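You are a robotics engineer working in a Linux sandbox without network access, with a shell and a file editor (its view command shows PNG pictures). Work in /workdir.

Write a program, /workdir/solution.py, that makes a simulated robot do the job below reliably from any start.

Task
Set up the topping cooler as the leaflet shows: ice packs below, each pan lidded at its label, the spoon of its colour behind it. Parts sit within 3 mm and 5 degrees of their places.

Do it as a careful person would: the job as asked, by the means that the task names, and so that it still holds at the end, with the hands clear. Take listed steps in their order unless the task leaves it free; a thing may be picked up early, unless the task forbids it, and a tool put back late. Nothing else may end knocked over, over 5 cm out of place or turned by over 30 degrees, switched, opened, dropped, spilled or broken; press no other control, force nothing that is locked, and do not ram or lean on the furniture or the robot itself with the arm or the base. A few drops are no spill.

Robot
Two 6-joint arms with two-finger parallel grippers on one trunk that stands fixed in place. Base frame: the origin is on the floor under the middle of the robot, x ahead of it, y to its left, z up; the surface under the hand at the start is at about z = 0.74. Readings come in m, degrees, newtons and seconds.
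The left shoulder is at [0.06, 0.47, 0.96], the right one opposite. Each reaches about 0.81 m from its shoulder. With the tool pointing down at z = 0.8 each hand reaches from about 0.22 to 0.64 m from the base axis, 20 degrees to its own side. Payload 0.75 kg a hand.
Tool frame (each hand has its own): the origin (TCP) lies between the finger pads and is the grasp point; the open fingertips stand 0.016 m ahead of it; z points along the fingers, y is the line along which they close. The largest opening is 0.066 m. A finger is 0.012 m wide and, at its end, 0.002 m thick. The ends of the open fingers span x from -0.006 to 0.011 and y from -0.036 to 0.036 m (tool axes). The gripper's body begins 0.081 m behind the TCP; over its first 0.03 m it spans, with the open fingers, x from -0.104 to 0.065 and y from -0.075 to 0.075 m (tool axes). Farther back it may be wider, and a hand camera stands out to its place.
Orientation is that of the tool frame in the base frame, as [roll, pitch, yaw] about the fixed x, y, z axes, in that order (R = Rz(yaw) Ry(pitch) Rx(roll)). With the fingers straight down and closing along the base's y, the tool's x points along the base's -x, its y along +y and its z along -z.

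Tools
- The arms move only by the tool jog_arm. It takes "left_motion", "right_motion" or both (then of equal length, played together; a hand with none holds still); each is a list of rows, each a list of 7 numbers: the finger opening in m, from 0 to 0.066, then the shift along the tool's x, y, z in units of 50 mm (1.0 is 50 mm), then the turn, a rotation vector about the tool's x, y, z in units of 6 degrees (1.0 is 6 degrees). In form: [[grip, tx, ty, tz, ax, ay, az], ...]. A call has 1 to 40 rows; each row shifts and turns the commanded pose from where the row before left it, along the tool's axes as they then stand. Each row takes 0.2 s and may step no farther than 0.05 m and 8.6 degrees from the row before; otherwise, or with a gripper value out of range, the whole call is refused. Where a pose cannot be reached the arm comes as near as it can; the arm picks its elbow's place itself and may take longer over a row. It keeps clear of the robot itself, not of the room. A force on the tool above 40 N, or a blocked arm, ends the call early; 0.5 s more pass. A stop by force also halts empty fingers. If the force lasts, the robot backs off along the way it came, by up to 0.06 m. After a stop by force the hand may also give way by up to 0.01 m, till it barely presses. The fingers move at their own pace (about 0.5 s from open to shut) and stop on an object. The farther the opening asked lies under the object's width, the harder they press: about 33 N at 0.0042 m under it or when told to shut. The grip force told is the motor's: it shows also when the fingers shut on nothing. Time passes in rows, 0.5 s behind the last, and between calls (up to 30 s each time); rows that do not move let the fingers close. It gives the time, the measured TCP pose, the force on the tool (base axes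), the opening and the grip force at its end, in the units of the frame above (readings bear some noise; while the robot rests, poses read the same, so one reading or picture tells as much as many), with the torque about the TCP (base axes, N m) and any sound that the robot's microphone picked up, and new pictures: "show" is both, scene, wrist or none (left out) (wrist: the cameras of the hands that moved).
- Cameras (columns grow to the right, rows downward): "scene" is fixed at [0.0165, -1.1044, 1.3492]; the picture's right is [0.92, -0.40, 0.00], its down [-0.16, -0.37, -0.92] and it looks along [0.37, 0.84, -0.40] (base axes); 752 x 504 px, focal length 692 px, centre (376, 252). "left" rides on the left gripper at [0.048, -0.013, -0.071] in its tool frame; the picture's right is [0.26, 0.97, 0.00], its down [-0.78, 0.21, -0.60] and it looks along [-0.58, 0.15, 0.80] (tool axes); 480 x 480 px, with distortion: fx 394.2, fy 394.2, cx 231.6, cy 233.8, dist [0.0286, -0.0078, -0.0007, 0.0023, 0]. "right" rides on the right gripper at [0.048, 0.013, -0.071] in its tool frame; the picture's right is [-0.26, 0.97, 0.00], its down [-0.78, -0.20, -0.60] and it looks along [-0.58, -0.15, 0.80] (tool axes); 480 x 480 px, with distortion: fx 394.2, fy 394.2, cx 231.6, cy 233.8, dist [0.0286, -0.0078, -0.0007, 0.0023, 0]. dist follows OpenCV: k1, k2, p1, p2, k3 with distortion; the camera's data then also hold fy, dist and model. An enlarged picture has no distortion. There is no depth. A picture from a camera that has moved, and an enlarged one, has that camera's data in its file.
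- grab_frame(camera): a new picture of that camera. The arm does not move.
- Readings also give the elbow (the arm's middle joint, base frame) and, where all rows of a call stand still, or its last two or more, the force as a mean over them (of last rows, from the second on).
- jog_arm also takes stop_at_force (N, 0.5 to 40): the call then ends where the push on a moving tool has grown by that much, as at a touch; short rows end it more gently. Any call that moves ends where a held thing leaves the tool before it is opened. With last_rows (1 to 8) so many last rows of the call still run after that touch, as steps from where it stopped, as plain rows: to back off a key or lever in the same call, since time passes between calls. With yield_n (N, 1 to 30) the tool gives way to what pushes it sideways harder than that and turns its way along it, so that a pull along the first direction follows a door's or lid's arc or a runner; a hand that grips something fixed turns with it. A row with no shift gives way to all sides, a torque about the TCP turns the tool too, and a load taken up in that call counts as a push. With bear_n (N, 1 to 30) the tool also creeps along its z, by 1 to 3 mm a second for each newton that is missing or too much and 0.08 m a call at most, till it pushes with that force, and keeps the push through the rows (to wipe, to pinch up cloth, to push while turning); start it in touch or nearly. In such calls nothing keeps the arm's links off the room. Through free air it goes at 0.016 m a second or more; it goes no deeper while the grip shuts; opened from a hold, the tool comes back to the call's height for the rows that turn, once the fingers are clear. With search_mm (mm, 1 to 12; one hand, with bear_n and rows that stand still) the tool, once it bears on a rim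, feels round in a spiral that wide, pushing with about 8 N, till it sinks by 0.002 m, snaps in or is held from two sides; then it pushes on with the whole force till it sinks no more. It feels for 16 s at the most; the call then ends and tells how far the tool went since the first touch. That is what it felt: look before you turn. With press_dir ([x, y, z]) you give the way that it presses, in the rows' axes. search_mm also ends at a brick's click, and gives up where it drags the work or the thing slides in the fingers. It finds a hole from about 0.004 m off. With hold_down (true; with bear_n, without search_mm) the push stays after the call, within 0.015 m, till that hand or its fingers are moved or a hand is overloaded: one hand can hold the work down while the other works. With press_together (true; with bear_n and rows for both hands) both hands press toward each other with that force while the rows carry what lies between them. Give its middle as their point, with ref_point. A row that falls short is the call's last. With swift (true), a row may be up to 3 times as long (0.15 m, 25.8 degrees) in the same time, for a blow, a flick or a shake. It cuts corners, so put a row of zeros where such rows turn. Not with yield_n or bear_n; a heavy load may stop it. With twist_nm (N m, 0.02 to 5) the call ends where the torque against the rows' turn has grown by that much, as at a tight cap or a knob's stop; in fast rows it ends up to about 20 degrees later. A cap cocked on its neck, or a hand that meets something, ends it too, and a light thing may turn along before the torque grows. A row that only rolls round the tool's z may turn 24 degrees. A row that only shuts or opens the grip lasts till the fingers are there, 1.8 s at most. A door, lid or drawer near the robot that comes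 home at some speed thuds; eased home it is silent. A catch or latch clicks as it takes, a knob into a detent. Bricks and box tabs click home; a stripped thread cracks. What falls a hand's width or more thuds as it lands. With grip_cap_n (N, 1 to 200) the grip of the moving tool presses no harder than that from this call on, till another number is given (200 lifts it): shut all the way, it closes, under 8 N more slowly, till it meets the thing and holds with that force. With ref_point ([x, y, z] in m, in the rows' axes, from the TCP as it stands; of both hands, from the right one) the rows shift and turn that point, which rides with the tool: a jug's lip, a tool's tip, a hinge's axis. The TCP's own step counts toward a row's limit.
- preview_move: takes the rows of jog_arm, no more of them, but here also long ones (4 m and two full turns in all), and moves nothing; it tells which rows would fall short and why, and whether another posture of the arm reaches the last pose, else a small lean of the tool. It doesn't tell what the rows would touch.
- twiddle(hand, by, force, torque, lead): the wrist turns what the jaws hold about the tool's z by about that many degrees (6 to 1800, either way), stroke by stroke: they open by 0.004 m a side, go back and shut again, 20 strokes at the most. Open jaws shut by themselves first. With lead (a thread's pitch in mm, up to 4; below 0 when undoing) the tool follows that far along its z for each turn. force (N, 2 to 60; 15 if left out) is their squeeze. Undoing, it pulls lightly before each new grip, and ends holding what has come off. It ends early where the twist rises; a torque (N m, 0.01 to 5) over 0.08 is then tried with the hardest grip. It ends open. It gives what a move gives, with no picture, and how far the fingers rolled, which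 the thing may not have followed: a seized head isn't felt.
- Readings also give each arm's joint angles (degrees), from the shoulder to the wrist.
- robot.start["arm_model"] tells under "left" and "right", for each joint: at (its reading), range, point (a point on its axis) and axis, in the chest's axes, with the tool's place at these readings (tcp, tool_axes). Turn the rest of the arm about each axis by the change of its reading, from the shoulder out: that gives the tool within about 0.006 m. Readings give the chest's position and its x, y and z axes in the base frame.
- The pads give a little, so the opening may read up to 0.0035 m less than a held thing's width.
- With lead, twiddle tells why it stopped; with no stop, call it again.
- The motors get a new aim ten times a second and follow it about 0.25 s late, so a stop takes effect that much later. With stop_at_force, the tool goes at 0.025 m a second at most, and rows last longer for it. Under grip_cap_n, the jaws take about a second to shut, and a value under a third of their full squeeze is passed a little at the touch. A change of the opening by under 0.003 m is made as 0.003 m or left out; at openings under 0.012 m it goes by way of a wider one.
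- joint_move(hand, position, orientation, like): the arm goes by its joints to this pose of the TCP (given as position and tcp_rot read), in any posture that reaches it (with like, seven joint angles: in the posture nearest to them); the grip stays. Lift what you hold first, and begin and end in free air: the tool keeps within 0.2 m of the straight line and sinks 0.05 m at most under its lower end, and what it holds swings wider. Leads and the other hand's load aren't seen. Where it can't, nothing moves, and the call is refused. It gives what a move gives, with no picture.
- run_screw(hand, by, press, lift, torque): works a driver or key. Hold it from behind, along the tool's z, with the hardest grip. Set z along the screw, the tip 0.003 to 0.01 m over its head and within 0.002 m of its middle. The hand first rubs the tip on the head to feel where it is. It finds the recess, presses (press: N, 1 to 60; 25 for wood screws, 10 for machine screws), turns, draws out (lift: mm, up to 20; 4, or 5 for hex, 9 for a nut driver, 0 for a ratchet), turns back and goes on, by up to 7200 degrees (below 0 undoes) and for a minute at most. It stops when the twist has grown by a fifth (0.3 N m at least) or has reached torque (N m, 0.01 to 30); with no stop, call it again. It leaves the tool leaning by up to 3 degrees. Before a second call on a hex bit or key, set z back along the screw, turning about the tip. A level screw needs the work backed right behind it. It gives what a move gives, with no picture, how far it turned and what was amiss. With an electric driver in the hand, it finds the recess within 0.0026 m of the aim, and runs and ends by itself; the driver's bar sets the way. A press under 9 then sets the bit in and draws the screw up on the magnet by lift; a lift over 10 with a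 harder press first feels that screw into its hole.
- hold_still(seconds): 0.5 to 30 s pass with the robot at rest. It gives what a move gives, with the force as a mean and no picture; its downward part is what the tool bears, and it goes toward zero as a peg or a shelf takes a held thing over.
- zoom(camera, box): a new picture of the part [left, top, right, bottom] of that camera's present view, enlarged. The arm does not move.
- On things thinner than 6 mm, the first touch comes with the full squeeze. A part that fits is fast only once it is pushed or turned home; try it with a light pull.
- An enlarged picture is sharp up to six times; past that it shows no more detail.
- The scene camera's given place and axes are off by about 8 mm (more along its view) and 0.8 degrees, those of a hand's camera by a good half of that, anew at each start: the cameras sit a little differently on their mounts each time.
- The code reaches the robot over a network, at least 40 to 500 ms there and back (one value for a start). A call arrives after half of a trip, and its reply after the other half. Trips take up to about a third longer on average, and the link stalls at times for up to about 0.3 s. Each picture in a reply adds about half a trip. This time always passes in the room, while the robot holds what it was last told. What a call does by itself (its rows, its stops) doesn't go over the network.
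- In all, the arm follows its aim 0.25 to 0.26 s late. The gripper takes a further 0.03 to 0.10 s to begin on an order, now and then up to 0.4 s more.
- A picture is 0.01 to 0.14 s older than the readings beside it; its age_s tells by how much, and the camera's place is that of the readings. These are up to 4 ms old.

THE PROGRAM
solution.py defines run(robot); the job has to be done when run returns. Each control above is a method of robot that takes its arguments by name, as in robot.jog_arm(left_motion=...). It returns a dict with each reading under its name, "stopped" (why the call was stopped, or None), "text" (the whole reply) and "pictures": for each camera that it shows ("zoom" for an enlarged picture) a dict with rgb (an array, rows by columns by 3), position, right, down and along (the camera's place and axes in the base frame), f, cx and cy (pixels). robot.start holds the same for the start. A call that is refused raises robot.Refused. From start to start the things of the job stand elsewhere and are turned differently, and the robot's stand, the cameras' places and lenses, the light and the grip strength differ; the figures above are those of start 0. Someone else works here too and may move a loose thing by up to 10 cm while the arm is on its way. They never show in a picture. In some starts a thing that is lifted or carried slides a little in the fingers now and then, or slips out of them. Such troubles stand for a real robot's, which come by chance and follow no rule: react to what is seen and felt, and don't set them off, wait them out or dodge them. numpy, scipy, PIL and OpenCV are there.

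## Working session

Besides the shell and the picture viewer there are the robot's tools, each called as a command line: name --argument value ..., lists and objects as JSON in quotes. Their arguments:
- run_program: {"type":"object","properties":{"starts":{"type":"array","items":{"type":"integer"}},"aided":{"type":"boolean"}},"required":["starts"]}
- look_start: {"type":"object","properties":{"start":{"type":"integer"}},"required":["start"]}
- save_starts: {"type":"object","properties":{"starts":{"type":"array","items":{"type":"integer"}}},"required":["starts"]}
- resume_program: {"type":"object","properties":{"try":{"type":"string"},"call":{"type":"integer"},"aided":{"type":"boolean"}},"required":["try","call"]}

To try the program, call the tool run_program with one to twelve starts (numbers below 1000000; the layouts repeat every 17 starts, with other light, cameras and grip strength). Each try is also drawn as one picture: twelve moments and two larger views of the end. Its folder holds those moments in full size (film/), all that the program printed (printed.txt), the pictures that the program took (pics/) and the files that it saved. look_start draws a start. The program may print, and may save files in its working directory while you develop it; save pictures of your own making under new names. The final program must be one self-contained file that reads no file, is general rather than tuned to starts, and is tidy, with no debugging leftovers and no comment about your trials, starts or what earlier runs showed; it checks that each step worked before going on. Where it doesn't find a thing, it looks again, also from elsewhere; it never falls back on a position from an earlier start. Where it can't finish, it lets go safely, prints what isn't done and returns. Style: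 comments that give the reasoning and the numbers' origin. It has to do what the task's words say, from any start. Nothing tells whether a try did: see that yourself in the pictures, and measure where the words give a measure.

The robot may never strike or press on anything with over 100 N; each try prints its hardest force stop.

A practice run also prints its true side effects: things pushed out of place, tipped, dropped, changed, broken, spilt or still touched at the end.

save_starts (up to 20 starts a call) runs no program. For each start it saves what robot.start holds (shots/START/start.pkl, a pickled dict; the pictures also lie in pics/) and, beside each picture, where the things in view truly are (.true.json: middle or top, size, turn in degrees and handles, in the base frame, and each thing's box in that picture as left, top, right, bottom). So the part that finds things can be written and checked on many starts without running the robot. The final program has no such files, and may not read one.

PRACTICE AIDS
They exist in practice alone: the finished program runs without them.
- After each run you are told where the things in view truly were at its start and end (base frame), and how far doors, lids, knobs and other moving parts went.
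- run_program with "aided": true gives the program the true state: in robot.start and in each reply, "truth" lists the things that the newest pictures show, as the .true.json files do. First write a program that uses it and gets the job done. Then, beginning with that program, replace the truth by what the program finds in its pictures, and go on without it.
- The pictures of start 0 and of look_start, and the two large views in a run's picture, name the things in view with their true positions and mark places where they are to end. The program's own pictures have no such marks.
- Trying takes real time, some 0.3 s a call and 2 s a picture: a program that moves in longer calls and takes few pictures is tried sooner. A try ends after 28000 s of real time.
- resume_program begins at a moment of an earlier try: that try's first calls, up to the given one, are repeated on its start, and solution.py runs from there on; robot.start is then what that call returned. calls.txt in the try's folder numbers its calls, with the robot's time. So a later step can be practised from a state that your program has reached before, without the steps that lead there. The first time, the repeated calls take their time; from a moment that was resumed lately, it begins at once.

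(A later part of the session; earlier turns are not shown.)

```bash
cd /workdir && cat src/p9a_hands.py src/p9b_job.py
```

```text
# ---------------------------------------------------------------------------- measuring parts

# How a part may lie off its grip, along and about the tool's axes: the flat pads square it up, but
# it can swing about the line between them, and slide along them.
GRIPPED = sigmas(np.array([1.5, 0.4, 1.5]), np.array([1.0, 3, 1.0]))
SLID = sigmas(np.array([6, 0.6, 6]), np.array([1.5, 9, 1.5]))
SWUNG = sigmas(np.array([8, 2, 8]), np.array([5, 20, 5]))


def measure(world, views, thing, *doubts):
    """Measure a thing afresh, granting it the first of the doubts, or a later one if that fits
    clearly better.  They hold about the fingertips if it is held, else in level axes.

    False, with nothing changed, if it does not show there; None if it is out of sight.
    """
    before, needed, outcome, hidden = world.belief.snapshot(), 0, None, True
    about = (inv(thing.estimate.value) @ pose(TIPS * 0.6) if thing.in_hand()
             else pose(rotation=thing.pose()[:3, :3].T))
    for doubt in doubts:
        world.belief.forget(thing.estimate, doubt, about, keep=1)
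        fits = [fit for fit in (world.fit(view, thing, learn=True) for view in views) if fit]
        hidden = hidden and not fits
        if any(fit.support > SUPPORT[thing.kind] for fit in fits):
            counts, supports = np.array([(fit.count, fit.support) for fit in fits]).T
            score = np.average(supports, weights=np.sqrt(counts))
            if score > needed:
                # With more freedom some more edges are met by chance, the more so the fewer there are.
                needed, outcome = score + 0.03 + 0.4 / np.sqrt(counts.sum()), world.belief.snapshot()
        world.belief.restore(before)
        if needed > 0.75:       # nothing will fit clearly better
            break
    world.belief.restore(outcome or before)
    return None if hidden else outcome is not None


def apart(A, B):
    """Distance and angle between two poses."""
    step = between(A, B)
    return np.linalg.norm(step[:3]), np.linalg.norm(step[3:])


def pictures(world, arm, thing, both):
    """The hand's picture; with both, also the scene camera's of the thing, which sees it from the side."""
    views = [world.picture(arm.name)]
    return views + [world.picture('scene', apply(thing.pose(), thing.shape.middle), 0.24)] if both else views


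def look_at_holder(world, views, holder, but=None):
    """Measure the cooler or the stand, which is loose too, and the parts that are in it."""
    if measure(world, views[::-1], holder, standing(0.3, 0.08), standing(4, 2)) is False:
        raise Lost(holder)
    for part in world.things:
        if part.holder is holder and part is not but:
            measure(world, views[:1], part, sigmas(np.array([0.2, 0.2, 0]), np.array([0, 0, 0.1])))


def look_at_part(world, arm, thing, share, both=False):
    """Measure a part that is not held, after what it stands in."""
    views, doubts = pictures(world, arm, thing, both), (standing(2, 2) * share, standing(7, 7))
    if thing.holder:
        look_at_holder(world, views, thing.holder, thing)
        level = sigmas(np.array([1.5, 1.5, 0.3]), np.array([0.2, 0.2, 2]))
        doubts = (sigmas(1.5, 2) if thing.kind == 'spoon' else level) * share, sigmas(2, 3), sigmas(4, 8)
    if not measure(world, views, thing, *doubts):
        raise Lost(thing)


def look_at_load(world, arm, share, cooler=None):
    """Measure the part in the fingers, and with it the cooler, so that the arm's errors cancel."""
    thing, views = arm.load, pictures(world, arm, arm.load, cooler)
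    if cooler:
        look_at_holder(world, views, cooler)
    if measure(world, views, thing, GRIPPED * share, SLID / 2, SLID) is False and not measure(world, views, thing, SWUNG):
        raise Trouble(f'the {thing.name} does not show in the fingers')


# ---------------------------------------------------------------------------- taking and placing

HOVER = 1.2 * MM    # a part is let go this far over its place, where nothing rubs while it is lined up


def descend(world, arm, over, start, end):
    """Go down from one height to another in stages, lest the hand stray or lean on something."""
    for height in np.linspace(start, end, int((start - end) / (13 * MM)) + 2)[1:]:
        if world.settle(arm, over(height), 1.6 * MM, 3) > 4 * MM and world.settle(arm, over(height), 3 * MM, 2) > 4 * MM:
            raise Trouble(f'something is in the way of the {arm.name} hand')


def squared(T, grip, tool):
    """The pose that a part at T takes as the flat pads close on it: square to them, and centred."""
    middle, across = apply(T @ grip.tool, TIPS), tool[:3, 1]
    turn = np.cross((T @ grip.tool)[:3, 1], across)
    centring = across * ((tool[:3, 3] - middle) @ across)
    return pose(middle + centring, rot(unit(turn) * np.arcsin(np.linalg.norm(turn)))) @ shifted(T, -middle)


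def grasp(world, thing, stance):
    """Shut the fingers on a thing.  False, with the hand over its place, if it is not as the plan had it."""
    arm, grip = stance.arm, stance.grip
    approach = inv(stance.thing) @ arm.fk(stance.joints)

    def over(height):
        return shifted(thing.pose() @ approach, UP * height)

    def as_planned(share):
        look_at_part(world, arm, thing, share)
        distance, angle = apart(stance.thing, thing.pose())
        return distance < 6 * MM and angle < 6 * DEG

    world.home(world.other(arm))
    world.set_fingers(arm, grip.opening)
    world.travel(arm, arm.ik(over(LOOK), np.sign(stance.joints[4])))
    if not as_planned(1):
        return False
    world.settle(arm, over(NEAR), 2 * MM, 4)
    if not as_planned(0.4):
        return False
    world.settle(arm, over(NEAR), 1.6 * MM, 4)
    descend(world, arm, over, NEAR, 0)
    if not as_planned(0.4):
        rise(world, arm)
        return False
    world.settle(arm, over(0), 1.6 * MM, 3)
    world.set_fingers(arm, 0)
    # The pads give by up to 3.5 mm; a part that is gripped askew reads wider.
    if not grip.width - 6 * MM < arm.opening < (grip.width + grip.opening) / 2:
        world.set_fingers(arm, grip.opening)
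        raise Lost(thing, 'was missed by the fingers')
    return True


def rise(world, arm):
    """Take the open fingers up, slowly while they are still beside what they held."""
    start = arm.tool()
    world.slide(arm, shifted(start, UP * NEAR), 8 * MM)
    world.slide(arm, shifted(start, UP * LOOK))


def drag(world, thing, stance, shift):
    """Slide a thing over the counter."""
    arm = stance.arm
    if grasp(world, thing, stance):
        start, bias = arm.tool(), arm.bias
        try:
            world.slide(arm, shifted(start, shift), 3 * MM)
            world.settle(arm, shifted(start, shift), 4 * MM, 4)
            # The arm is sprung by the pull; left so, it would jerk as the fingers open.
            arm.bias, arm.sense = bias, np.zeros(6)
            world.follow(arm, [arm.true_joints()])
        finally:
            arm.bias = bias
            moved = (arm.tool()[:3, 3] - start[:3, 3]) * (1, 1, 0)
            world.hand_over(thing, None, standing(3, 3), shifted(thing.pose(), moved))
            world.set_fingers(arm, stance.grip.opening)
        rise(world, arm)
        look_at_part(world, arm, thing, 1, both=True)


def take(world, thing, stance):
    """Pick a part up, if it is as the plan had it."""
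    arm, grip = stance.arm, stance.grip
    if not grasp(world, thing, stance):
        return
    tool, lift = arm.tool(), ENTRY[thing.kind][0] * MM if thing.holder else 0.03
    world.hand_over(thing, arm, sigmas(0.3, 0.3), squared(thing.pose(), grip, tool))
    arm.grip = grip._replace()
    world.slide(arm, shifted(tool, UP * lift))
    look_at_load(world, arm, 1)


def let_go(world, arm, holder):
    """Open the fingers, as wide as there is room, and rise clear."""
    obstacles, kind, grip = world.obstacles(), arm.load.kind, arm.grip
    world.hand_over(arm.load, holder, sigmas(0.5, 0.5))
    roomy = world.distances(arm.body(arm.true_joints(), grip.opening)[0], obstacles, floor=False).min() > 3 * MM
    if kind == 'spoon' and holder:
        # It stands on a round tip, and only friction on the slot's back rim keeps it from tipping
        # sideways.  So the fingers first guide it, with 1.2 mm of play, till it has sunk against that.
        world.set_fingers(arm, grip.width + 2.4 * MM)
        world.robot.hold_still(seconds=1)
    world.set_fingers(arm, grip.opening if roomy else grip.width + SLACK)
    rise(world, arm)


def sunk(thing, rest):
    """Where a part that is let go comes to lie: as high and as level as at 'rest'."""
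    T, middle = thing.pose(), thing.shape.middle
    turn = T[:3, :3] @ rest[:3, :3].T
    R = rot_z(np.arctan2(turn[1, 0], turn[0, 0])) @ rest[:3, :3]
    return pose(np.r_[apply(T, middle)[:2], apply(rest, middle)[2]] - R @ middle, R)


def put(world, thing, stance, cooler=None, seat=None):
    """Set a held part down: on its seat in the cooler, or else on the counter."""
    arm = thing.holder
    local = inv(cooler.pose()) @ stance.thing if cooler else None

    def goal():
        return cooler.pose() @ local if cooler else stance.thing

    def over(height):
        # A spoon's tip is at its front face; it is aimed 2 mm back, toward the slot's middle.
        back = np.clip((height - 0.04) / 0.015, 0, 1) * 2 * MM * (thing.kind == 'spoon')
        return shifted(goal() @ pose((back, 0, 0)), UP * height) @ inv(thing.estimate.value)

    high, low = np.array(ENTRY[thing.kind] if cooler else (30, 12)) * MM
    world.home(world.other(arm))
    world.travel(arm, arm.ik(over(high), np.sign(stance.joints[4])))
    look_at_load(world, arm, 0.4, cooler)
    if cooler:
        world.settle(arm, over((high + low) / 2), 2 * MM, 4)
        world.settle(arm, over(low), 1.5 * MM, 4)
        look_at_load(world, arm, 0.2, cooler)
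    world.settle(arm, over(low), (1.2 if cooler else 2) * MM, 12)
    # What is learnt while the part may rub on its guides does not hold for the way back.
    bias = arm.bias
    try:
        descend(world, arm, over, low, HOVER)
        for _ in range(3 if cooler else 0):
            world.settle(arm, over(HOVER), 1.0 * MM, 5)
            look_at_load(world, arm, 0.2, cooler)
            if world.settle(arm, over(HOVER), 1.3 * MM, 0) < 1.3 * MM:
                break
    finally:
        arm.bias = bias
    rest = goal() if cooler is None else cooler.pose() @ seat
    rest = sunk(thing, rest @ pose(rotation=rot_y(2 * DEG)) if cooler and thing.kind == 'spoon' else rest)
    let_go(world, arm, cooler)
    world.hand_over(thing, cooler, standing(0.5, 0.5), rest)
    look_at_part(world, arm, thing, 1, both=bool(cooler))


# ---------------------------------------------------------------------------- the job

def match_colours(shares):
    """The order of the three colours that suits three sightings best; None if one is unclear."""
    if None in shares:
        return None
    order = max(itertools.permutations(COLOURS), key=lambda o: sum(s[c] for s, c in zip(shares, o)))
    return order if all(s[c] > 0.3 for s, c in zip(shares, order)) else None


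class Job:
    def __init__(self, robot):
        self.world = World(robot)
        self.cooler, self.views, self.steps = None, [], []

    # ---- getting to know the counter

    def look_again(self, attempt):
        """New pictures of the whole counter, from other places with each attempt."""
        self.views = []
        for arm in self.world.arms.values():
            self.world.home(self.world.other(arm))
            self.views += look_round(self.world, arm, (0, 0.06, -0.05)[attempt % 3])
            self.world.home(arm)

    def insist(self, what, find):
        """The result of find() on the pictures at hand, or else on new ones."""
        for attempt in (1, 2, None):
            found = find()
            if found:
                return found
            if attempt is None:
                raise Trouble(f'{what() if callable(what) else what} cannot be found')
            self.look_again(attempt)

    def discover(self):
        """Find the leaflet and the loose things.  What is found no longer confuses the search for
        the rest, so each set of pictures is gone through twice."""
        wanted = ([('leaflet', None), ('frame', None)] + [('pan', colour) for colour in COLOURS]
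                  + [('ice pack', None)] * 2 + [('stand', None)] + [('lid', None)] * 3)
        missing = [self.world.add(kind, colour, np.eye(4), sigmas(1, 1)) for kind, colour in wanted]

        def find():
            for _ in range(2):
                missing[:] = [thing for thing in missing if not search(self.world, self.views, thing)]
            return not missing
        self.insist(lambda: ', '.join(f'the {thing.name}' for thing in missing), find)

    def survey(self):
        world = self.world
        self.look_again(0)
        for arm in world.arms.values():
            calibrate_mount(world, arm, [v for v in self.views if v.camera == arm.name])
        self.cooler = cooler = world.add('cooler', None, np.eye(4), sigmas(1, 1))
        ignorant = world.belief.snapshot()
        # Till the arms are calibrated, their pictures disagree by centimetres.
        self.insist('the cooler', lambda: any(search(world, [v for v in self.views if v.camera == name], cooler)
                                              for name in world.arms))
        close = []
        for arm in world.arms.values():
            close += look_at_cooler(world, arm, cooler)
            world.home(arm)
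        calibrate_arms(world, cooler, self.views + close, ignorant)
        for width in (0.7, 0.3):
            measure(world, [world.picture('scene', cooler.pose()[:3, 3], width)], cooler, np.zeros(6))

        self.discover()
        self.find_spoons(world.all('stand')[0])
        world.ceiling = TABLE

        # The coloured bands lie 12 mm over and under a label's middle.
        places = (-PITCH, 0, PITCH)
        bands = [np.array([(-90.7, y + k, z) for k in range(-28, 29, 7) for z in (33, 57)]) * MM for y in places]
        labels = self.insist("the labels' colours", lambda: match_colours(
            [colour_at(world, self.views + close, apply(cooler.pose(), band)) for band in bands]))

        def seat(x, y, z, yaw=0):
            return pose(np.array([x, y, z]) * MM, rot_z(yaw * DEG))

        def row(kind, x, z):
            # Lids are all alike; the nearest go first, which clears the way to the others.
            things = world.all(kind)
            things.sort(key=lambda t: labels.index(t.colour) if t.colour else t.pose()[0, 3])
            return [(thing, seat(x, y, z)) for thing, y in zip(things, places)]

        packs = sorted(world.all('ice pack'), key=lambda t: t.pose()[0, 3])
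        self.steps = ([(pack, seat(WELL, y, FLOOR, 90)) for pack, y in zip(packs, (-58, 58))]
                      + [(world.all('frame')[0], seat(WELL, 0, LEDGE, 90))]
                      + row('pan', WELL, LEDGE - 22) + row('lid', WELL, LEDGE + 32) + row('spoon', SLOTS, SLOT_FLOOR))

    def find_spoons(self, stand):
        """The spoons stand in the three slots of their stand, 5 mm up, and lean back by 5 degrees."""
        world = self.world
        yaw = yaw_of(stand.pose())
        if np.cos(yaw) < 0:     # the stand looks the same from both sides; the spoons face the robot
            world.hand_over(stand, None, standing(1, 0.5), stand.pose() @ HALF_TURN)
        slots = [stand.pose() @ pose(np.array([x - 1.7, 0, 5]) * MM, rot_y(5 * DEG)) for x in (-45, 0, 45)]
        handle = np.array([(0, y, z) for y in (-2, 0, 2) for z in range(60, 125, 6)]) * MM
        colours = self.insist("the spoons' colours", lambda: match_colours(
            [colour_at(world, self.views, apply(T, handle)) for T in slots]))
        for colour, T in zip(colours, slots):
            world.hand_over(world.add('spoon', colour, T, sigmas(1, 1)), stand, sigmas(1, 1.5))

    # ---- when something goes wrong

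    def back_off(self):
        """Bring hands that are down among the things straight up, and give stopped arms a known command."""
        world = self.world
        for arm in world.arms.values():
            for _ in range(4):
                above = shifted(arm.tool(), UP * 0.025)
                q = arm.ik(above, arm.bend())
                room = world.room(arm, arm.true_joints(), world.obstacles(), world.keep_off(world.other(arm)))
                if room > 0.012 or q is None or not arm.allowed(q, arm.SPARE / 2):
                    break
                world.slide(arm, above)
            if not arm.synced:
                world.synchronise(arm)

    def find_again(self, thing):
        """Look for a lost thing: from where the hands are, then from all round."""
        world = self.world
        if thing.holder:
            world.hand_over(thing, None, sigmas(1, 1))
        # Till it is found it may be anywhere, so the hands stay over its height.
        world.ceiling = TABLE + thing.shape.bounds[1, 2] + 0.01
        try:
            if not search(world, [world.picture(name) for name in world.arms], thing):
                self.look_again(0)
                self.insist(f'the {thing.name}', lambda: search(world, self.views, thing))
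        finally:
            world.ceiling = TABLE

    def recover(self, trouble):
        print(f'{trouble}; trying again')
        self.back_off()
        if isinstance(trouble, Lost):
            self.find_again(trouble.thing)

    # ---- the cooler

    def awkwardness(self, shift):
        """What the hardest spoon would cost to put in, with the cooler shifted and otherwise complete."""
        place = shifted(self.cooler.pose(), shift)
        worst = 0
        for spoon, seat in self.steps[-3:]:
            planner = Planner(self.world, spoon, [])
            planner.obstacles = [(t.shape, inv(place @ T)) for t, T in [(self.cooler, np.eye(4)), *self.steps]
                                 if t is not spoon]
            gives = planner.gives(releases('spoon', place @ seat), planner.grips)
            worst = max(worst, min([s.cost + s.grip.cost for s in gives], default=50))
        return worst

    def draw_near(self):
        """The spoon slots lie at the very end of the arms' reach, or beyond it.  If one is too
        awkward, the empty cooler is drawn nearer: by 43 mm at most, of the 50 that the task allows."""
        world, cooler = self.world, self.cooler
        if self.awkwardness(np.zeros(3)) < 7:
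            return
        obstacles, options = world.obstacles([cooler]), [np.zeros(3)]
        for length, angle in itertools.product((0.02, 0.032, 0.043), range(-60, 61, 20)):
            shift = -length * rot_z(angle * DEG)[:, 0]
            if world.distances(apply(cooler.pose(), cooler.shape.skin) + shift, obstacles, floor=False).min() > 0.008:
                options.append(shift)
        # Pulled by its front wall, the cooler keeps its heading best on a straight pull.
        goal = cooler.pose()[:3, 3] + min(options, key=lambda s: self.awkwardness(s) + np.abs(s) @ (30, 60, 0))
        setbacks = []
        for _ in range(4):
            shift, stances = goal - cooler.pose()[:3, 3], Planner(world, cooler, setbacks).takes()
            if not stances or not 0.005 < np.linalg.norm(shift) < 0.05:
                return
            try:
                drag(world, cooler, stances[0], shift)
            except Trouble as trouble:
                setbacks.append((stances[0].joints, 4))
                self.recover(trouble)

    # ---- one part

    def error(self, thing, seat):
        """How far a part's middle is from where it belongs, and by how much the part is turned."""
        middle = pose(thing.shape.middle)
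        return min((apart(self.cooler.pose() @ seat @ turn @ middle, thing.pose() @ middle)
                    for turn in (np.eye(4), HALF_TURN)), key=lambda e: e[1])

    def seated(self, thing, seat, tries):
        """The task allows 3 mm and 5 degrees.  At first a mm is kept for the measurement's error,
        but for a spoon, which has to lean 2 mm back against its slot."""
        distance, angle = self.error(thing, seat)
        limit = min(max(2.0 + 0.3 * tries, 2.7 * (thing.kind == 'spoon')), 3) * MM
        return thing.holder is self.cooler and distance < limit and angle < 4.5 * DEG

    def bring(self, thing, seat):
        """Take a part and put it down, as often as it takes to have it on its seat."""
        setbacks, tries = [], 0
        for attempt in range(30):
            stance = None
            try:
                if self.seated(thing, seat, tries - 1):
                    return
                targets = releases(thing.kind, self.cooler.pose() @ seat)
                leg = Planner(self.world, thing, setbacks).plan(targets, patience=5 + attempt)
                stance = leg.give if thing.in_hand() else leg.take
                if not thing.in_hand():
                    take(self.world, thing, stance)
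                elif leg.final:
                    put(self.world, thing, stance, self.cooler, seat)
                    setbacks.append((stance.joints, 0.5))
                    tries += 1
                else:
                    put(self.world, thing, stance)
            except Trouble as trouble:
                if stance is None:
                    raise
                setbacks.append((stance.joints, 1 if isinstance(trouble, Lost) else 4))
                self.recover(trouble)
        raise Trouble(f'the {thing.name} could not be seated')

    def work(self):
        self.draw_near()
        while self.steps:
            self.bring(*self.steps[0])
            self.steps.pop(0)
        for arm in self.world.arms.values():
            self.world.home(arm)


def run(robot):
    job = Job(robot)
    try:
        job.survey()
        job.work()
    except (Trouble, robot.Refused) as trouble:
        print('Not finished:', trouble)
```

```bash
cd /workdir && cat dev/hooks.py dev/lib.py dev/sum.sh dev/bad.sh dev/e11.py dev/e10.py
```

```text
# ======== development hooks (not part of the final program)
cv2.setNumThreads(1)
import pickle, time, sys, os, types, traceback
np.set_printoptions(precision=3, suppress=True, linewidth=170)
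LOG = open('log.txt', 'w')
def say(*a):
    print(*a, file=LOG, flush=True)
log = say
_m = types.ModuleType('soln'); sys.modules['soln'] = _m
for _c in (Job, World, Arm, Thing, Belief, Unknown, Shape, View, Reading, Grip, Stance, Leg):
    _c.__module__ = 'soln'; setattr(_m, _c.__name__, _c)
class Loader(pickle.Unpickler):
    def find_class(s, module, name):
        return globals()[name] if name in ('Job','World','Arm','Thing','Belief','Unknown','Shape','View','Reading','Grip','Stance','Leg') else super().find_class(module, name)
    def persistent_load(s, key): return s.robot if key == 'robot' else SHAPES[key[6:]] if key.startswith('shape:') else [] if key == 'views' else {}
class Saver(pickle.Pickler):
    def persistent_id(s, o):
        if isinstance(o, Recorder): return 'robot'
        if isinstance(o, Shape): return 'shape:' + [k for k, v in SHAPES.items() if v is o][0]
        if o is s.job.views: return 'views'
        if any(o is a.skins for a in s.job.world.arms.values()): return 'skins'
def save_state(job, name):
    os.makedirs('state', exist_ok=True)
    keep, job.world.scene_picture = job.world.scene_picture, None
    p = Saver(open(f'state/{name}.pkl', 'wb')); p.job = job; p.dump(job); job.world.scene_picture = keep
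def _d(s):
    T = s.arm.fk(s.joints); return f"c={s.cost:.1f} tilt={np.arccos(-T[2,2])/DEG:.0f}{'F' if T[2,0]>0 else ''} q={(s.joints/DEG).round().astype(int)}"
_plan = Planner.plan
def plan(self, targets, patience):
    R = self.world.robot; t0 = time.time(); save_state(R.job, f'leg{R.n:04d}')
    leg = _plan(self, targets, patience); a, b = leg.take, leg.give
    say(f"{'leg' if self.thing.in_hand() else 'LEG'} call {R.n} t={R.last['time_s']:.0f} {self.thing.name} {a.arm.name} g={a.grip.cost:.1f} at {a.thing[:3,3]} {_d(a)} -> {'seat' if leg.final else 'spot'} {b.thing[:3,3]} {_d(b)} ({time.time()-t0:.0f}s)")
    return leg
Planner.plan = plan
_fits = []
_fit = World.fit
def fit(self, view, thing, learn=False):
    f = _fit(self, view, thing, learn); _fits.append(f"{view.camera[0]}{f.count}:{f.support:.2f}" if f else view.camera[0] + '-'); return f
World.fit = fit
_measure = measure
def measure(world, views, thing, *doubts):
    old = thing.estimate.value; _fits.clear(); r = _measure(world, views, thing, *doubts)
    if r is not None: say('    see', thing.name, r, *_fits, (between(old, thing.estimate.value) / sigmas(1, 1)).round(1))
    return r
_locate = locate
def locate(world, views, thing, guesses):
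    _fits.clear(); r = _locate(world, views, thing, guesses)
    say('  LOCATE', thing.name, r, thing.pose()[:3, 3], [T[:2, 3].round(2).tolist() for T, _ in guesses], *[f for f in _fits if f[1] != '-'][:24]); return r
_settle, _follow, _trace = World.settle, World.follow, []
def follow(self, arm, path):
    _follow(self, arm, path)
    if _trace: _trace.append(np.linalg.norm(arm.miss(_trace[0], arm.true_joints()), axis=1).max() / MM)
    elif len(path) > 6: say('      move', self.robot.n, arm.name, len(path), (path[-1] / DEG).round(), ((path[-1] - arm.true_joints()) / DEG).round(1))
def settle(self, arm, T, tolerance, tries=8):
    _trace[:] = [T, np.linalg.norm(arm.miss(T, arm.true_joints()), axis=1).max() / MM]
    try: return _settle(self, arm, T, tolerance, tries)
    finally: say('      settle', self.robot.n, np.array(_trace[1:]).round(1), (arm.bias / DEG).round(1)); _trace.clear()
World.settle, World.follow = settle, follow
_seated = Job.seated
def seated(self, thing, seat, tries):
    r = _seated(self, thing, seat, tries)
    if thing.holder is self.cooler:
        d, a = self.error(thing, seat)
        say('  off seat', thing.name, r, round(d / MM, 1), round(a / DEG, 1), (apply(inv(self.cooler.pose()) @ thing.pose(), thing.shape.middle) - apply(seat, thing.shape.middle)).round(4) / MM, 'TRUE', true_error(self, thing, seat))
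    return r
Job.seated = seated
def draw(world, view):
    im = np.clip(view.image, 0, 255).astype(np.uint8)
    for t in world.things:
        if t.kind == 'leaflet': continue
        M = inv(world.camera(view.camera, view.readings)) @ t.pose(view.readings)
        for u in edge_samples(t.shape, view, M, world.visibility(view, t), 5).pixel:
            cv2.circle(im, tuple(u.round().astype(int)), 0, (255, 0, 255) if t.in_hand() else (0, 255, 0), -1)
    return im
class Recorder:
    def __init__(s, robot):
        s.seen = {}; s.r = robot; s.start = robot.start; s.Refused = robot.Refused; s.n = 0; s.file = open('calls.pkl', 'wb'); pickle.dump(robot.start, s.file); s.truth = robot.start.get('truth'); s.last = robot.start; s.job = None; s.view = None
    def watch(s, truth):
        held = [a.load.name for a in s.job.world.arms.values() if a.load] if s.job else []
        for t in truth:
            if t['name'] not in list(NAMES.values()) + ['topping cooler', 'spoon drying stand']: continue
            seen = s.seen.setdefault(t['name'], []); c = np.array(t['centre'])
            k = min(range(len(seen)), key=lambda k: np.linalg.norm(seen[k] - c), default=None)
            far = 9 if k is None else np.linalg.norm(seen[k] - c)
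            if far > 0.004 and len(seen) < {'ice pack': 2, 'topping lid': 3}.get(t['name'], 1): seen.append(c); continue
            if far > 0.004 and not any(NAMES[h] == t['name'] for h in held): say('MOVED', s.n, t['name'], seen[k], c, t['yaw'], t['tilt'])
            seen[k] = c
    def flush(s):
        if s.view is not None and s.job.steps:
            os.makedirs('ov', exist_ok=True)
            cv2.imwrite(f'ov/{s.n:04d}.jpg', draw(s.job.world, s.view)[..., ::-1], [1, 95, cv2.IMWRITE_JPEG_SAMPLING_FACTOR, cv2.IMWRITE_JPEG_SAMPLING_FACTOR_444])
        s.view = None
    def __getattr__(s, name):
        f = getattr(s.r, name)
        def call(**kw):
            s.flush(); s.n += 1
            try: reply = f(**kw)
            except s.Refused as e:
                say('REFUSED', s.n, name, e); pickle.dump((name, kw, None), s.file); raise
            keep = {k: v for k, v in reply.items() if k != 'text' or reply.get('stopped')}
            keep['pictures'] = {c: {**p, 'rgb': cv2.imencode('.png', p['rgb'])[1]} for c, p in (reply.get('pictures') or {}).items()}
            pickle.dump((name, kw, keep), s.file); s.file.flush()
            if reply.get('truth'): s.watch(reply['truth']); s.truth = reply['truth']
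            if 'left_position' in reply: s.last = reply
            if reply.get('stopped'): say('STOPPED', s.n, reply['text'][:300])
            for line in reply['text'].split('\n'):
                if 'sound' in line.lower() or 'heard' in line.lower(): say('SOUND', s.n, line)
            return reply
        return call
    def save(s): s.flush(); s.file.close()
_picture = World.picture
def picture(self, *a, **k):
    view = _picture(self, *a, **k); R = self.robot
    if isinstance(R, Recorder) and R.job:
        R.view = view
        if R.job.steps: save_state(R.job, f'pic{R.n:04d}'); say('   picture', R.n, view.camera)
    return view
World.picture = picture
_print = print
def print(*a, **k):
    if 'file' not in k: say('PRINT', *a)
    _print(*a, **k)
_job_init = Job.__init__
def job_init(self, robot):
    _job_init(self, robot); robot.job = self
Job.__init__ = job_init
plain_run = run
def run(robot):
    R = Recorder(robot); t0 = time.time()
    try: plain_run(R)
    except Exception: print(traceback.format_exc())
    finally: R.save(); say('END', R.n, R.last['time_s'], time.time() - t0)
def resumed(robot, folder, name, body):
    R = Recorder(robot); R.start = pickle.load(open(f'/workdir/runs/{folder}/calls.pkl', 'rb')); R.n = int(name[3:]); R.last = {'time_s': 0}
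    L = Loader(open(f'/workdir/runs/{folder}/state/{name}.pkl', 'rb')); L.robot = R; R.job = L.load(); t0 = time.time()
    try: body(R, R.job, R.job.world)
    except Exception: print(traceback.format_exc())
    finally: R.save(); say('END', R.n, R.last['time_s'], time.time() - t0)
def truth_of(R, word):
    return [(t['centre'], t['yaw'], t['tilt']) for t in R.truth or [] if word in t['name']]
NAMES = {'ice pack': 'ice pack', 'frame': 'pan frame', 'red pan': 'strawberry pan', 'blue pan': 'blueberry pan', 'brown pan': 'chocolate chip pan', 'lid': 'topping lid', 'red spoon': 'red topping spoon', 'blue spoon': 'blue topping spoon', 'brown spoon': 'brown topping spoon'}
_note_truth = Recorder.flush
def flush(s):
    for t in s.truth or []:
        if t['name'] == 'topping cooler': s.__dict__['cooler_truth'] = t
    _note_truth(s)
Recorder.flush = flush
def true_error(job, thing, seat):
    R = job.world.robot; c = R.__dict__.get('cooler_truth')
    if not c: return None
    C = on_table(*c['centre'][:2], (c['yaw'] + 90) * DEG); want = apply(C @ seat, thing.shape.middle)
    ts = [t for t in R.truth or [] if t['name'] == NAMES[thing.name]]
    if not ts: return None
    t = min(ts, key=lambda t: np.linalg.norm(t['centre'] - want))
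    return ((t['centre'] - want) / MM).round(1), t['yaw'], t['tilt']
_drag = drag
def drag(world, thing, stance, shift):
    R = world.robot; say('LEG drag', R.n, thing.pose()[:3, 3], shift, stance.arm.name, _d(stance), R.__dict__.get('cooler_truth')); save_state(R.job, f'leg{R.n:04d}')
    _drag(world, thing, stance, shift); say('LEG dragged', R.n, thing.pose()[:3, 3], yaw_of(thing.pose()) / DEG, truth_of(R, 'cooler'))
"""offline helpers: loads src as one module"""
import glob,pickle,sys,json,time,os
exec(''.join(open(f).read() for f in sorted(glob.glob('/workdir/src/p[1-9]*.py'))))
np.set_printoptions(precision=3, suppress=True, linewidth=170)
log=print
class Fake:
    class Refused(Exception): pass
    def __init__(s,start): s.start=start
def shot(n): return pickle.load(open(f'/workdir/shots/{n}/start.pkl','rb'))
def calls(run,start=None):
    f=glob.glob(f'/workdir/runs/{run:03d}_*/calls.pkl')[0]
    st,cs=pickle.load(open(f,'rb'))
    for name,kw,r in cs:
        if r:
            for p in r['pictures'].values(): p['rgb']=cv2.imdecode(p['rgb'],-1)
    return st,cs
def save(ims,fn,cols=3):
    h=max(i.shape[0] for i in ims);w=max(i.shape[1] for i in ims);rows=(len(ims)+cols-1)//cols;M=np.zeros((rows*h,cols*w,3),np.uint8)
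    for k,i in enumerate(ims): M[k//cols*h:k//cols*h+i.shape[0],k%cols*w:k%cols*w+i.shape[1]]=np.clip(i,0,255) if i.ndim==3 else np.clip(i,0,255)[...,None]
    cv2.imwrite(fn,M[...,::-1])
def overlay(view,items,scale=1,visible=None):
    im=cv2.resize(np.clip(view.image,0,255).astype(np.uint8),None,fx=scale,fy=scale,interpolation=cv2.INTER_CUBIC)
    for it in items:
        S,M=it[:2];vis=it[2] if len(it)>2 else (lambda p:np.ones(len(p),bool));col=it[3] if len(it)>3 else (0,255,0)
        for u in edge_samples(S,view,M,vis,4).pixel: cv2.circle(im,tuple(((u+.5)*scale-.5).round().astype(int)),0 if scale<2 else 1,col,-1)
    return im
KIND={'ice pack':('ice pack',None,0),'pan frame':('frame',None,0),'strawberry pan':('pan','red',90),'blueberry pan':('pan','blue',90),'chocolate chip pan':('pan','brown',90),'topping lid':('lid',None,90),'red topping spoon':('spoon','red',90),'blue topping spoon':('spoon','blue',90),'brown topping spoon':('spoon','brown',90),'spoon drying stand':('stand',None,90),'topping cooler':('cooler',None,90)}
def truth_pose(t):
    kind,colour,dy=KIND.get(t['name'],('leaflet',None,90) if 'leaflet' in t['name'] else (None,None,0))
    if kind is None: return None
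    R=rot_z((t['yaw']+dy)*DEG)
    if kind=='spoon':
        R=R@rot_y(t['tilt']*DEG); return kind,colour,pose(np.array(t['centre'])-R[:,2]*0.065,R)
    return kind,colour,pose([t['centre'][0],t['centre'][1],t['centre'][2]-t['size'][2]/2],R)
def layout(n):
    out=[]
    for f in glob.glob(f'/workdir/shots/{n}/pics/*.true.json'):
        for t in json.load(open(f))['things']:
            p=truth_pose(t)
            if p and not any(p[0]==o[0] and np.linalg.norm(p[2][:3,3]-o[2][:3,3])<0.005 for o in out): out.append(p)
    if not any(o[0]=='cooler' for o in out): out.append(('cooler',None,on_table(.544,{9:.02,16:-.03}[n],0)))
    return out
def calls(run,start,decode=True):
    f=open(f'/workdir/runs/{run:03d}_start{start}/calls.pkl','rb');st=pickle.load(f);cs=[]
    if isinstance(st,tuple): st,cs=st
    while True:
        try: cs.append(pickle.load(f))
        except Exception: break
    for name,kw,r in cs:
        if r and decode:
            for p in r['pictures'].values(): p['rgb']=cv2.imdecode(p['rgb'],-1)
    return st,cs
def replay(run,start):
    st,cs=calls(run,start);W=World(Fake(st));views=[]
    for k,(name,kw,r) in enumerate(cs):
        if not r: continue
        if 'left_position' in r:
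            for a in W.arms.values(): a.note(r)
        for c,p in r['pictures'].items():
            c=kw.get('camera',c)
            if c in W.arms: W.arms[c].note_picture(p)
            v=View(p,c,W.readings());v.truth=r.get('truth');v.call=k+1;views.append(v)
    return W,views
import copy
SUPPORT=globals().get('SUPPORT') or {k:0.25 for k in SHAPES}
def fingers(W,views):
    for name,arm in W.arms.items():
        vs=[v for v in views if v.camera==name]
        m=copy.copy(vs[0]);m.image=np.mean([v.image for v in vs[:4]],0)
        S=draw_fingers(vs[0].readings[name].opening);model=lambda:inv(arm.mount.value)
        M,cov=W.belief.expect(model,[arm.mount])
        f=fit_edges(S,m,M,cov,lambda p:np.ones(len(p),bool))
        W.belief.fuse(model,[arm.mount],f.pose,f.information)
def calibrated(run,s,n=None):
    W,views=replay(run,s);fingers(W,views)
    T=[T for k,c,T in layout(s%17) if k=='cooler'][0]
    c=W.add('cooler',None,T,sigmas(np.array([20,20,1.2]),np.array([.15,.15,4])))
    for v in views[::-1]:
        for a in W.arms.values(): a.unsettle(0)
        f=W.fit(v,c)
        if f and f.support>.25 and f.count>100: W.belief.fuse(*W.relation(v,c),f.pose,f.information)
    for a in W.arms.values(): a.unsettle(0)
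    W.fix=c.pose()@inv(T)
    return W,views
class Loader(pickle.Unpickler):
    def find_class(s, module, name):
        return globals()[name] if module=='soln' else super().find_class(module, name)
    def persistent_load(s, key): return s.robot if key == 'robot' else SHAPES[key[6:]] if key.startswith('shape:') else [] if key == 'views' else {}
def state(run,start,name,st=None):
    L=Loader(open(f'/workdir/runs/{run:03d}_start{start}/state/{name}.pkl','rb'));L.robot=Fake(st);return L.load()
def commands(st,cs):
    """per jog call: (n, arm, command joints per row, joints after, reply)"""
    W=World(Fake(st));cmd={n:a.command.copy() for n,a in W.arms.items()};out=[]
    for k,(name,kw,r) in enumerate(cs):
        if not r: continue
        if 'left_position' in r:
            for a in W.arms.values(): a.note(r)
        if name=='joint_move': cmd[kw['hand']]=pose(kw['position'],Rotation.from_euler('xyz',kw['orientation'],degrees=True).as_matrix())
        if name=='jog_arm':
            for n,a in W.arms.items():
                if n+'_motion' in kw:
                    qs=[]
                    for row in kw[n+'_motion']:
                        cmd[n]=cmd[n]@pose(np.array(row[1:4])*.05,rot(np.array(row[4:])*6*DEG));qs.append(a.ik(cmd[n],np.sign(a.joints[4])))
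                    out.append((k+1,n,qs,a.joints.copy(),r))
    return out
#!/bin/bash
for d in /workdir/runs/$1_start${2:-*}; do echo "=== $d"; grep -E "^LEG|off seat|PRINT|STOPPED|SOUND|REFUSED|MOVED|END|Error" $d/log.txt | sed -E 's/ g=[0-9.]+//; s/ q=\[[^]]*\]//g; s/array//; s/  +/ /g; s/ call//; s/tilt=//g; s/ 0\.7[0-9]* *\]/]/g' | cut -c1-${3:-150}; done
#!/bin/bash
for d in /workdir/runs/$1_start${2:-*}; do echo "=== $d $(grep -c '^LEG' $d/log.txt) legs"; grep -E "off seat.*False|PRINT|STOPPED|SOUND|REFUSED|MOVED|END|Error" $d/log.txt | sed -E 's/array//; s/  +/ /g' | uniq -c | cut -c5-${3:-170} | head -${4:-14}; done
def body(R, job, W):
    L, Rt = W.arms['left'], W.arms['right']; sp = L.load
    for yaw in (-90, -45, 0):
        P = pose((0.33, 0.0, 0.93), rot_z(yaw * DEG))
        T = P @ inv(sp.estimate.value)
        q = next((q for q in (L.reach(T, 1), L.reach(T, -1)) if q is not None), None)
        say('spoon', yaw, q)
        if q is None: continue
        W.home(Rt); W.travel(L, q)
        W.picture('scene', apply(sp.pose(), (0, 0, 0.065)), 0.16)
        W.picture('left')
        for heading in (60, 90, 120):
            for tilt in (55, 50, 60):
                T = W.aim(Rt, apply(sp.pose(), (0, 0, 0.065)), (heading + 180) * DEG, -tilt * DEG, 0.2)
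                q = next((q for q in (Rt.reach(T, 1), Rt.reach(T, -1)) if q is not None), None)
                if q is not None and W.try_travel(Rt, q):
                    W.picture('right'); W.picture('right', apply(sp.pose(), (0, 0, 0.065)), 0.15); W.picture('right', apply(sp.pose(), (0, 0, 0.03)), 0.075); say('view', yaw, heading, tilt); break
def run(robot): resumed(robot, '019_start0', 'pic0067', body)
_work = Job.work
def work(self):
    self.steps = self.steps[-3:]
    _work(self)
Job.work = work
```

```bash
cd /workdir && for s in 0 1; do grep -vE "MOVED.*(ice pack|lid)" runs/023_start$s/log.txt > /tmp/l$s.txt; done; grep -nE "^LEG|off seat|PRINT|STOPPED|SOUND|REFUSED|MOVED|END|Error" /tmp/l0.txt | sed -E 's/ g=[0-9.]+//; s/ q=\[[^]]*\]//g; s/array//; s/  +/ /g; s/ call//; s/tilt=//g; s/ 0\.7[0-9]* *\]/]/g' | cut -c1-190
```

```text
39:LEG drag 49 [0.547 0.078] [-0.043 0. 0. ] left c=0.3 10F {'name': 'topping cooler', 'centre': [0.544, 0.07,], 'size': [0.262, 0.18, 0.072], 'yaw': -90.0, 'tilt': 0, 'foot_top_z': [0.74, 0
52:MOVED 60 topping cooler [0.544 0.07] [0.514 0.079] -89.0 0
54:MOVED 61 topping cooler [0.514 0.079] [0.51 0.079] -89.0 0
59:LEG dragged 71 [0.511 0.086] 2.2211864053078503 [([0.509, 0.079,], -89.0, 0), ([0.821, -0.028, 0.873], -89.0, 0)]
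60:LEG drag 71 [0.511 0.086] [-0.008 -0.008 -0. ] left c=0.3 10F {'name': 'topping cooler', 'centre': [0.509, 0.079,], 'size': [0.262, 0.18, 0.072], 'yaw': -89.0, 'tilt': 0, 'foot_top_z': [0
76:LEG dragged 92 [0.508 0.085] 3.2168591722493787 [([0.505, 0.078,], -88.0, 0), ([0.821, -0.028, 0.873], -89.0, 0)]
77:LEG drag 92 [0.508 0.085] [-0.004 -0.007 -0. ] left c=0.3 10F {'name': 'topping cooler', 'centre': [0.505, 0.078,], 'size': [0.262, 0.18, 0.072], 'yaw': -88.0, 'tilt': 0, 'foot_top_z': [0
93:LEG dragged 113 [0.507 0.084] 3.454331211771004 [([0.504, 0.077,], -87.0, 0), ([0.821, -0.028, 0.873], -89.0, 0)]
94:LEG drag 113 [0.507 0.084] [-0.003 -0.006 -0. ] left c=0.3 10F {'name': 'topping cooler', 'centre': [0.504, 0.077,], 'size': [0.262, 0.18, 0.072], 'yaw': -87.0, 'tilt': 0, 'foot_top_z': [
110:LEG dragged 136 [0.506 0.083] 3.884655423115669 [([0.504, 0.076,], -87.0, 0), ([0.821, -0.028, 0.873], -89.0, 0)]
111:LEG 136 t=260 ice pack left at [0.413 0.295] c=0.3 20F -> seat [0.496 0.024] c=0.4 20F (2s)
150: off seat ice pack True 1.2 0.4 [ 0.1 -1.2 0.3] TRUE (([-1.1, 0.7, 0. ]), 93.0, 0)
151:LEG 168 t=314 ice pack left at [0.524 0.31] c=0.3 10F -> seat [0.489 0.141] c=0.4 10F (1s)
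208: off seat ice pack True 1.2 0.3 [ 0.8 0.8 -0.3] TRUE (([1. , 1.8, 0. ]), -87.0, 0)
209:LEG 206 t=368 frame left at [0.725 0.386] c=1.6 30 -> seat [0.492 0.083 0.8 ] c=1.6 30 (1s)
210:MOVED 208 pan frame [0.727 0.374] [0.746 0.449] -100.0 0
223:MOVED 221 pan frame [0.746 0.449] [0.744 0.444] -99.0 0
224:PRINT the frame was missed by the fingers; trying again
246:LEG 243 t=434 frame left at [0.742 0.455] c=0.5 30F -> seat [0.492 0.082 0.8 ] c=0.4 30F (1s)
294: off seat frame True 0.3 0.1 [-0. 0.1 0.3] TRUE (([-0. , 0.7, 0. ]), -87.0, 0)
295:LEG 279 t=496 brown pan right at [ 0.416 -0.214] c=0.4 30F -> seat [0.498 0.003] c=0.6 30F (1s)
355: off seat brown pan False 2.1 0.1 [-2. -0.5 -0.5] TRUE (([-2.2, -2.4, 0. ]), -87.0, 0)
356:LEG 334 t=570 brown pan right at [0.495 0.002] c=0.7 40F -> seat [0.497 0.002] c=0.7 40F (1s)
373: off seat brown pan False 11.4 9.7 [ -2.5 -11. 1.4] TRUE (([-2.2, -2.4, 0. ]), -87.0, 0)
374:LEG 347 t=588 brown pan right at [0.494 0.005] c=1.5 41F -> seat [0.496 0.011] c=0.7 40F (0s)
384: off seat brown pan False 10.1 6.3 [-3.4 -9.1 -3. ] TRUE (([-2.2, -2.4, 0. ]), -87.0, 0)
385:LEG 352 t=594 brown pan right at [ 0.494 -0.002] c=3.4 41F -> seat [0.497 0.004] c=0.7 40F (2s)
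399:PRINT something is in the way of the right hand; trying again
400:MOVED 374 chocolate chip pan [ 0.496 -0.001 0.806] [ 0.492 -0.004 0.806] -87.0 0
401: off seat brown pan False 10.4 0.9 [-5.6 -8.7 -0.4] TRUE (([-2.2, -2.4, 0. ]), -87.0, 0)
402:LEG 375 t=626 brown pan left at [ 0.491 -0.005] c=0.8 40F -> seat [0.497 0.003] c=0.8 40F (1s)
460: off seat brown pan True 0.6 0.4 [-0.4 -0.4 0.1] TRUE (([-0.2, -0.4, 0. ]), -87.0, 0)
461:LEG 422 t=688 blue pan right at [ 0.485 -0.107] c=0.3 10F -> spot [0.3 0.] c=0.3 10F (1s)
485:LEG 447 t=733 blue pan left at [ 0.301 -0.] c=0.3 10F -> seat [0.492 0.08] c=0.3 10F (1s)
534: off seat blue pan True 0.8 0.2 [-0.7 0.3 0.3] TRUE (([-0. , 0.7, 0. ]), -87.0, 0)
535:LEG 484 t=788 red pan right at [ 0.422 -0.353] c=0.3 10F -> spot [0.3 0.] c=0.3 10F (1s)
559:LEG 505 t=828 red pan left at [ 0.3 -0.001] c=0.3 10F -> seat [0.486 0.159] c=0.3 10F (1s)
607: off seat red pan True 1.7 0.1 [-0.6 -1.6 0.3] TRUE (([ 0.1, -0.2, 0. ]), -87.0, 0)
608:LEG 539 t=880 lid right at [ 0.586 -0.327] c=0.8 30F -> seat [0.497 0.001 0.832] c=0.6 30F (1s)
671: off seat lid False 2.2 0.2 [-1.5 -1.6 -0.2] TRUE (([-1.2, -1.4, 0. ]), -87.0, 0)
672:LEG 587 t=947 lid right at [ 0.496 -0. 0.831] c=0.7 40F -> seat [0.497 0.001 0.831] c=0.7 40F (1s)
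741: off seat lid True 1.3 0.2 [-0.6 -0.7 -0.8] TRUE (([-0.2, -0.4, 0. ]), -87.0, 0)
742:LEG 630 t=993 lid right at [ 0.624 -0.133] c=0.4 30F -> spot [0.3 0.] c=0.5 30F (1s)
765:LEG 655 t=1041 lid left at [0.299 0.] c=0.3 10F -> seat [0.491 0.08 0.831] c=0.3 10F (1s)
815: off seat lid True 1.0 0.2 [-0.4 0.5 -0.7] TRUE (([-0. , 0.7, 0. ]), -87.0, 0)
816:LEG 697 t=1106 lid right at [ 0.64 -0.23] c=0.3 20F -> spot [0.3 0.] c=0.3 20F (1s)
840:LEG 727 t=1166 lid left at [ 0.3 -0.] c=0.3 10F -> seat [0.486 0.159 0.832] c=0.3 10F (1s)
889: off seat lid True 0.6 0.4 [-0.5 -0.3 -0.2] TRUE (([ 0.1, -0.2, 0. ]), 93.0, 0)
890:LEG 766 t=1224 brown spoon left at [0.489 0.419] c=1.8 55F -> seat [0.587 0.007] c=5.0 58F (0s)
960: off seat brown spoon True 2.3 2.1 [ 1.7 -1.5 -0. ] TRUE (([ 2.1, -1.1, 0. ]), -87.0, 2)
961:LEG 840 t=1322 blue spoon left at [0.578 0.427] c=1.0 36F -> seat [0.582 0.086] c=0.8 38F (0s)
1020: off seat blue spoon True 1.8 2.7 [ 1.7 0.3 -0. ] TRUE (([2.2, 1. , 0. ]), -87.0, 3)
1021:LEG 890 t=1388 red spoon left at [0.533 0.424] c=0.9 16 -> seat [0.576 0.165] c=1.3 18 (0s)
1074: off seat red spoon True 1.9 2.5 [ 1.8 0.4 -0.1] TRUE (([2.3, 1.1, 0. ]), -87.0, 2)
1076:END 934 1450.8 1534.0645487308502
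```

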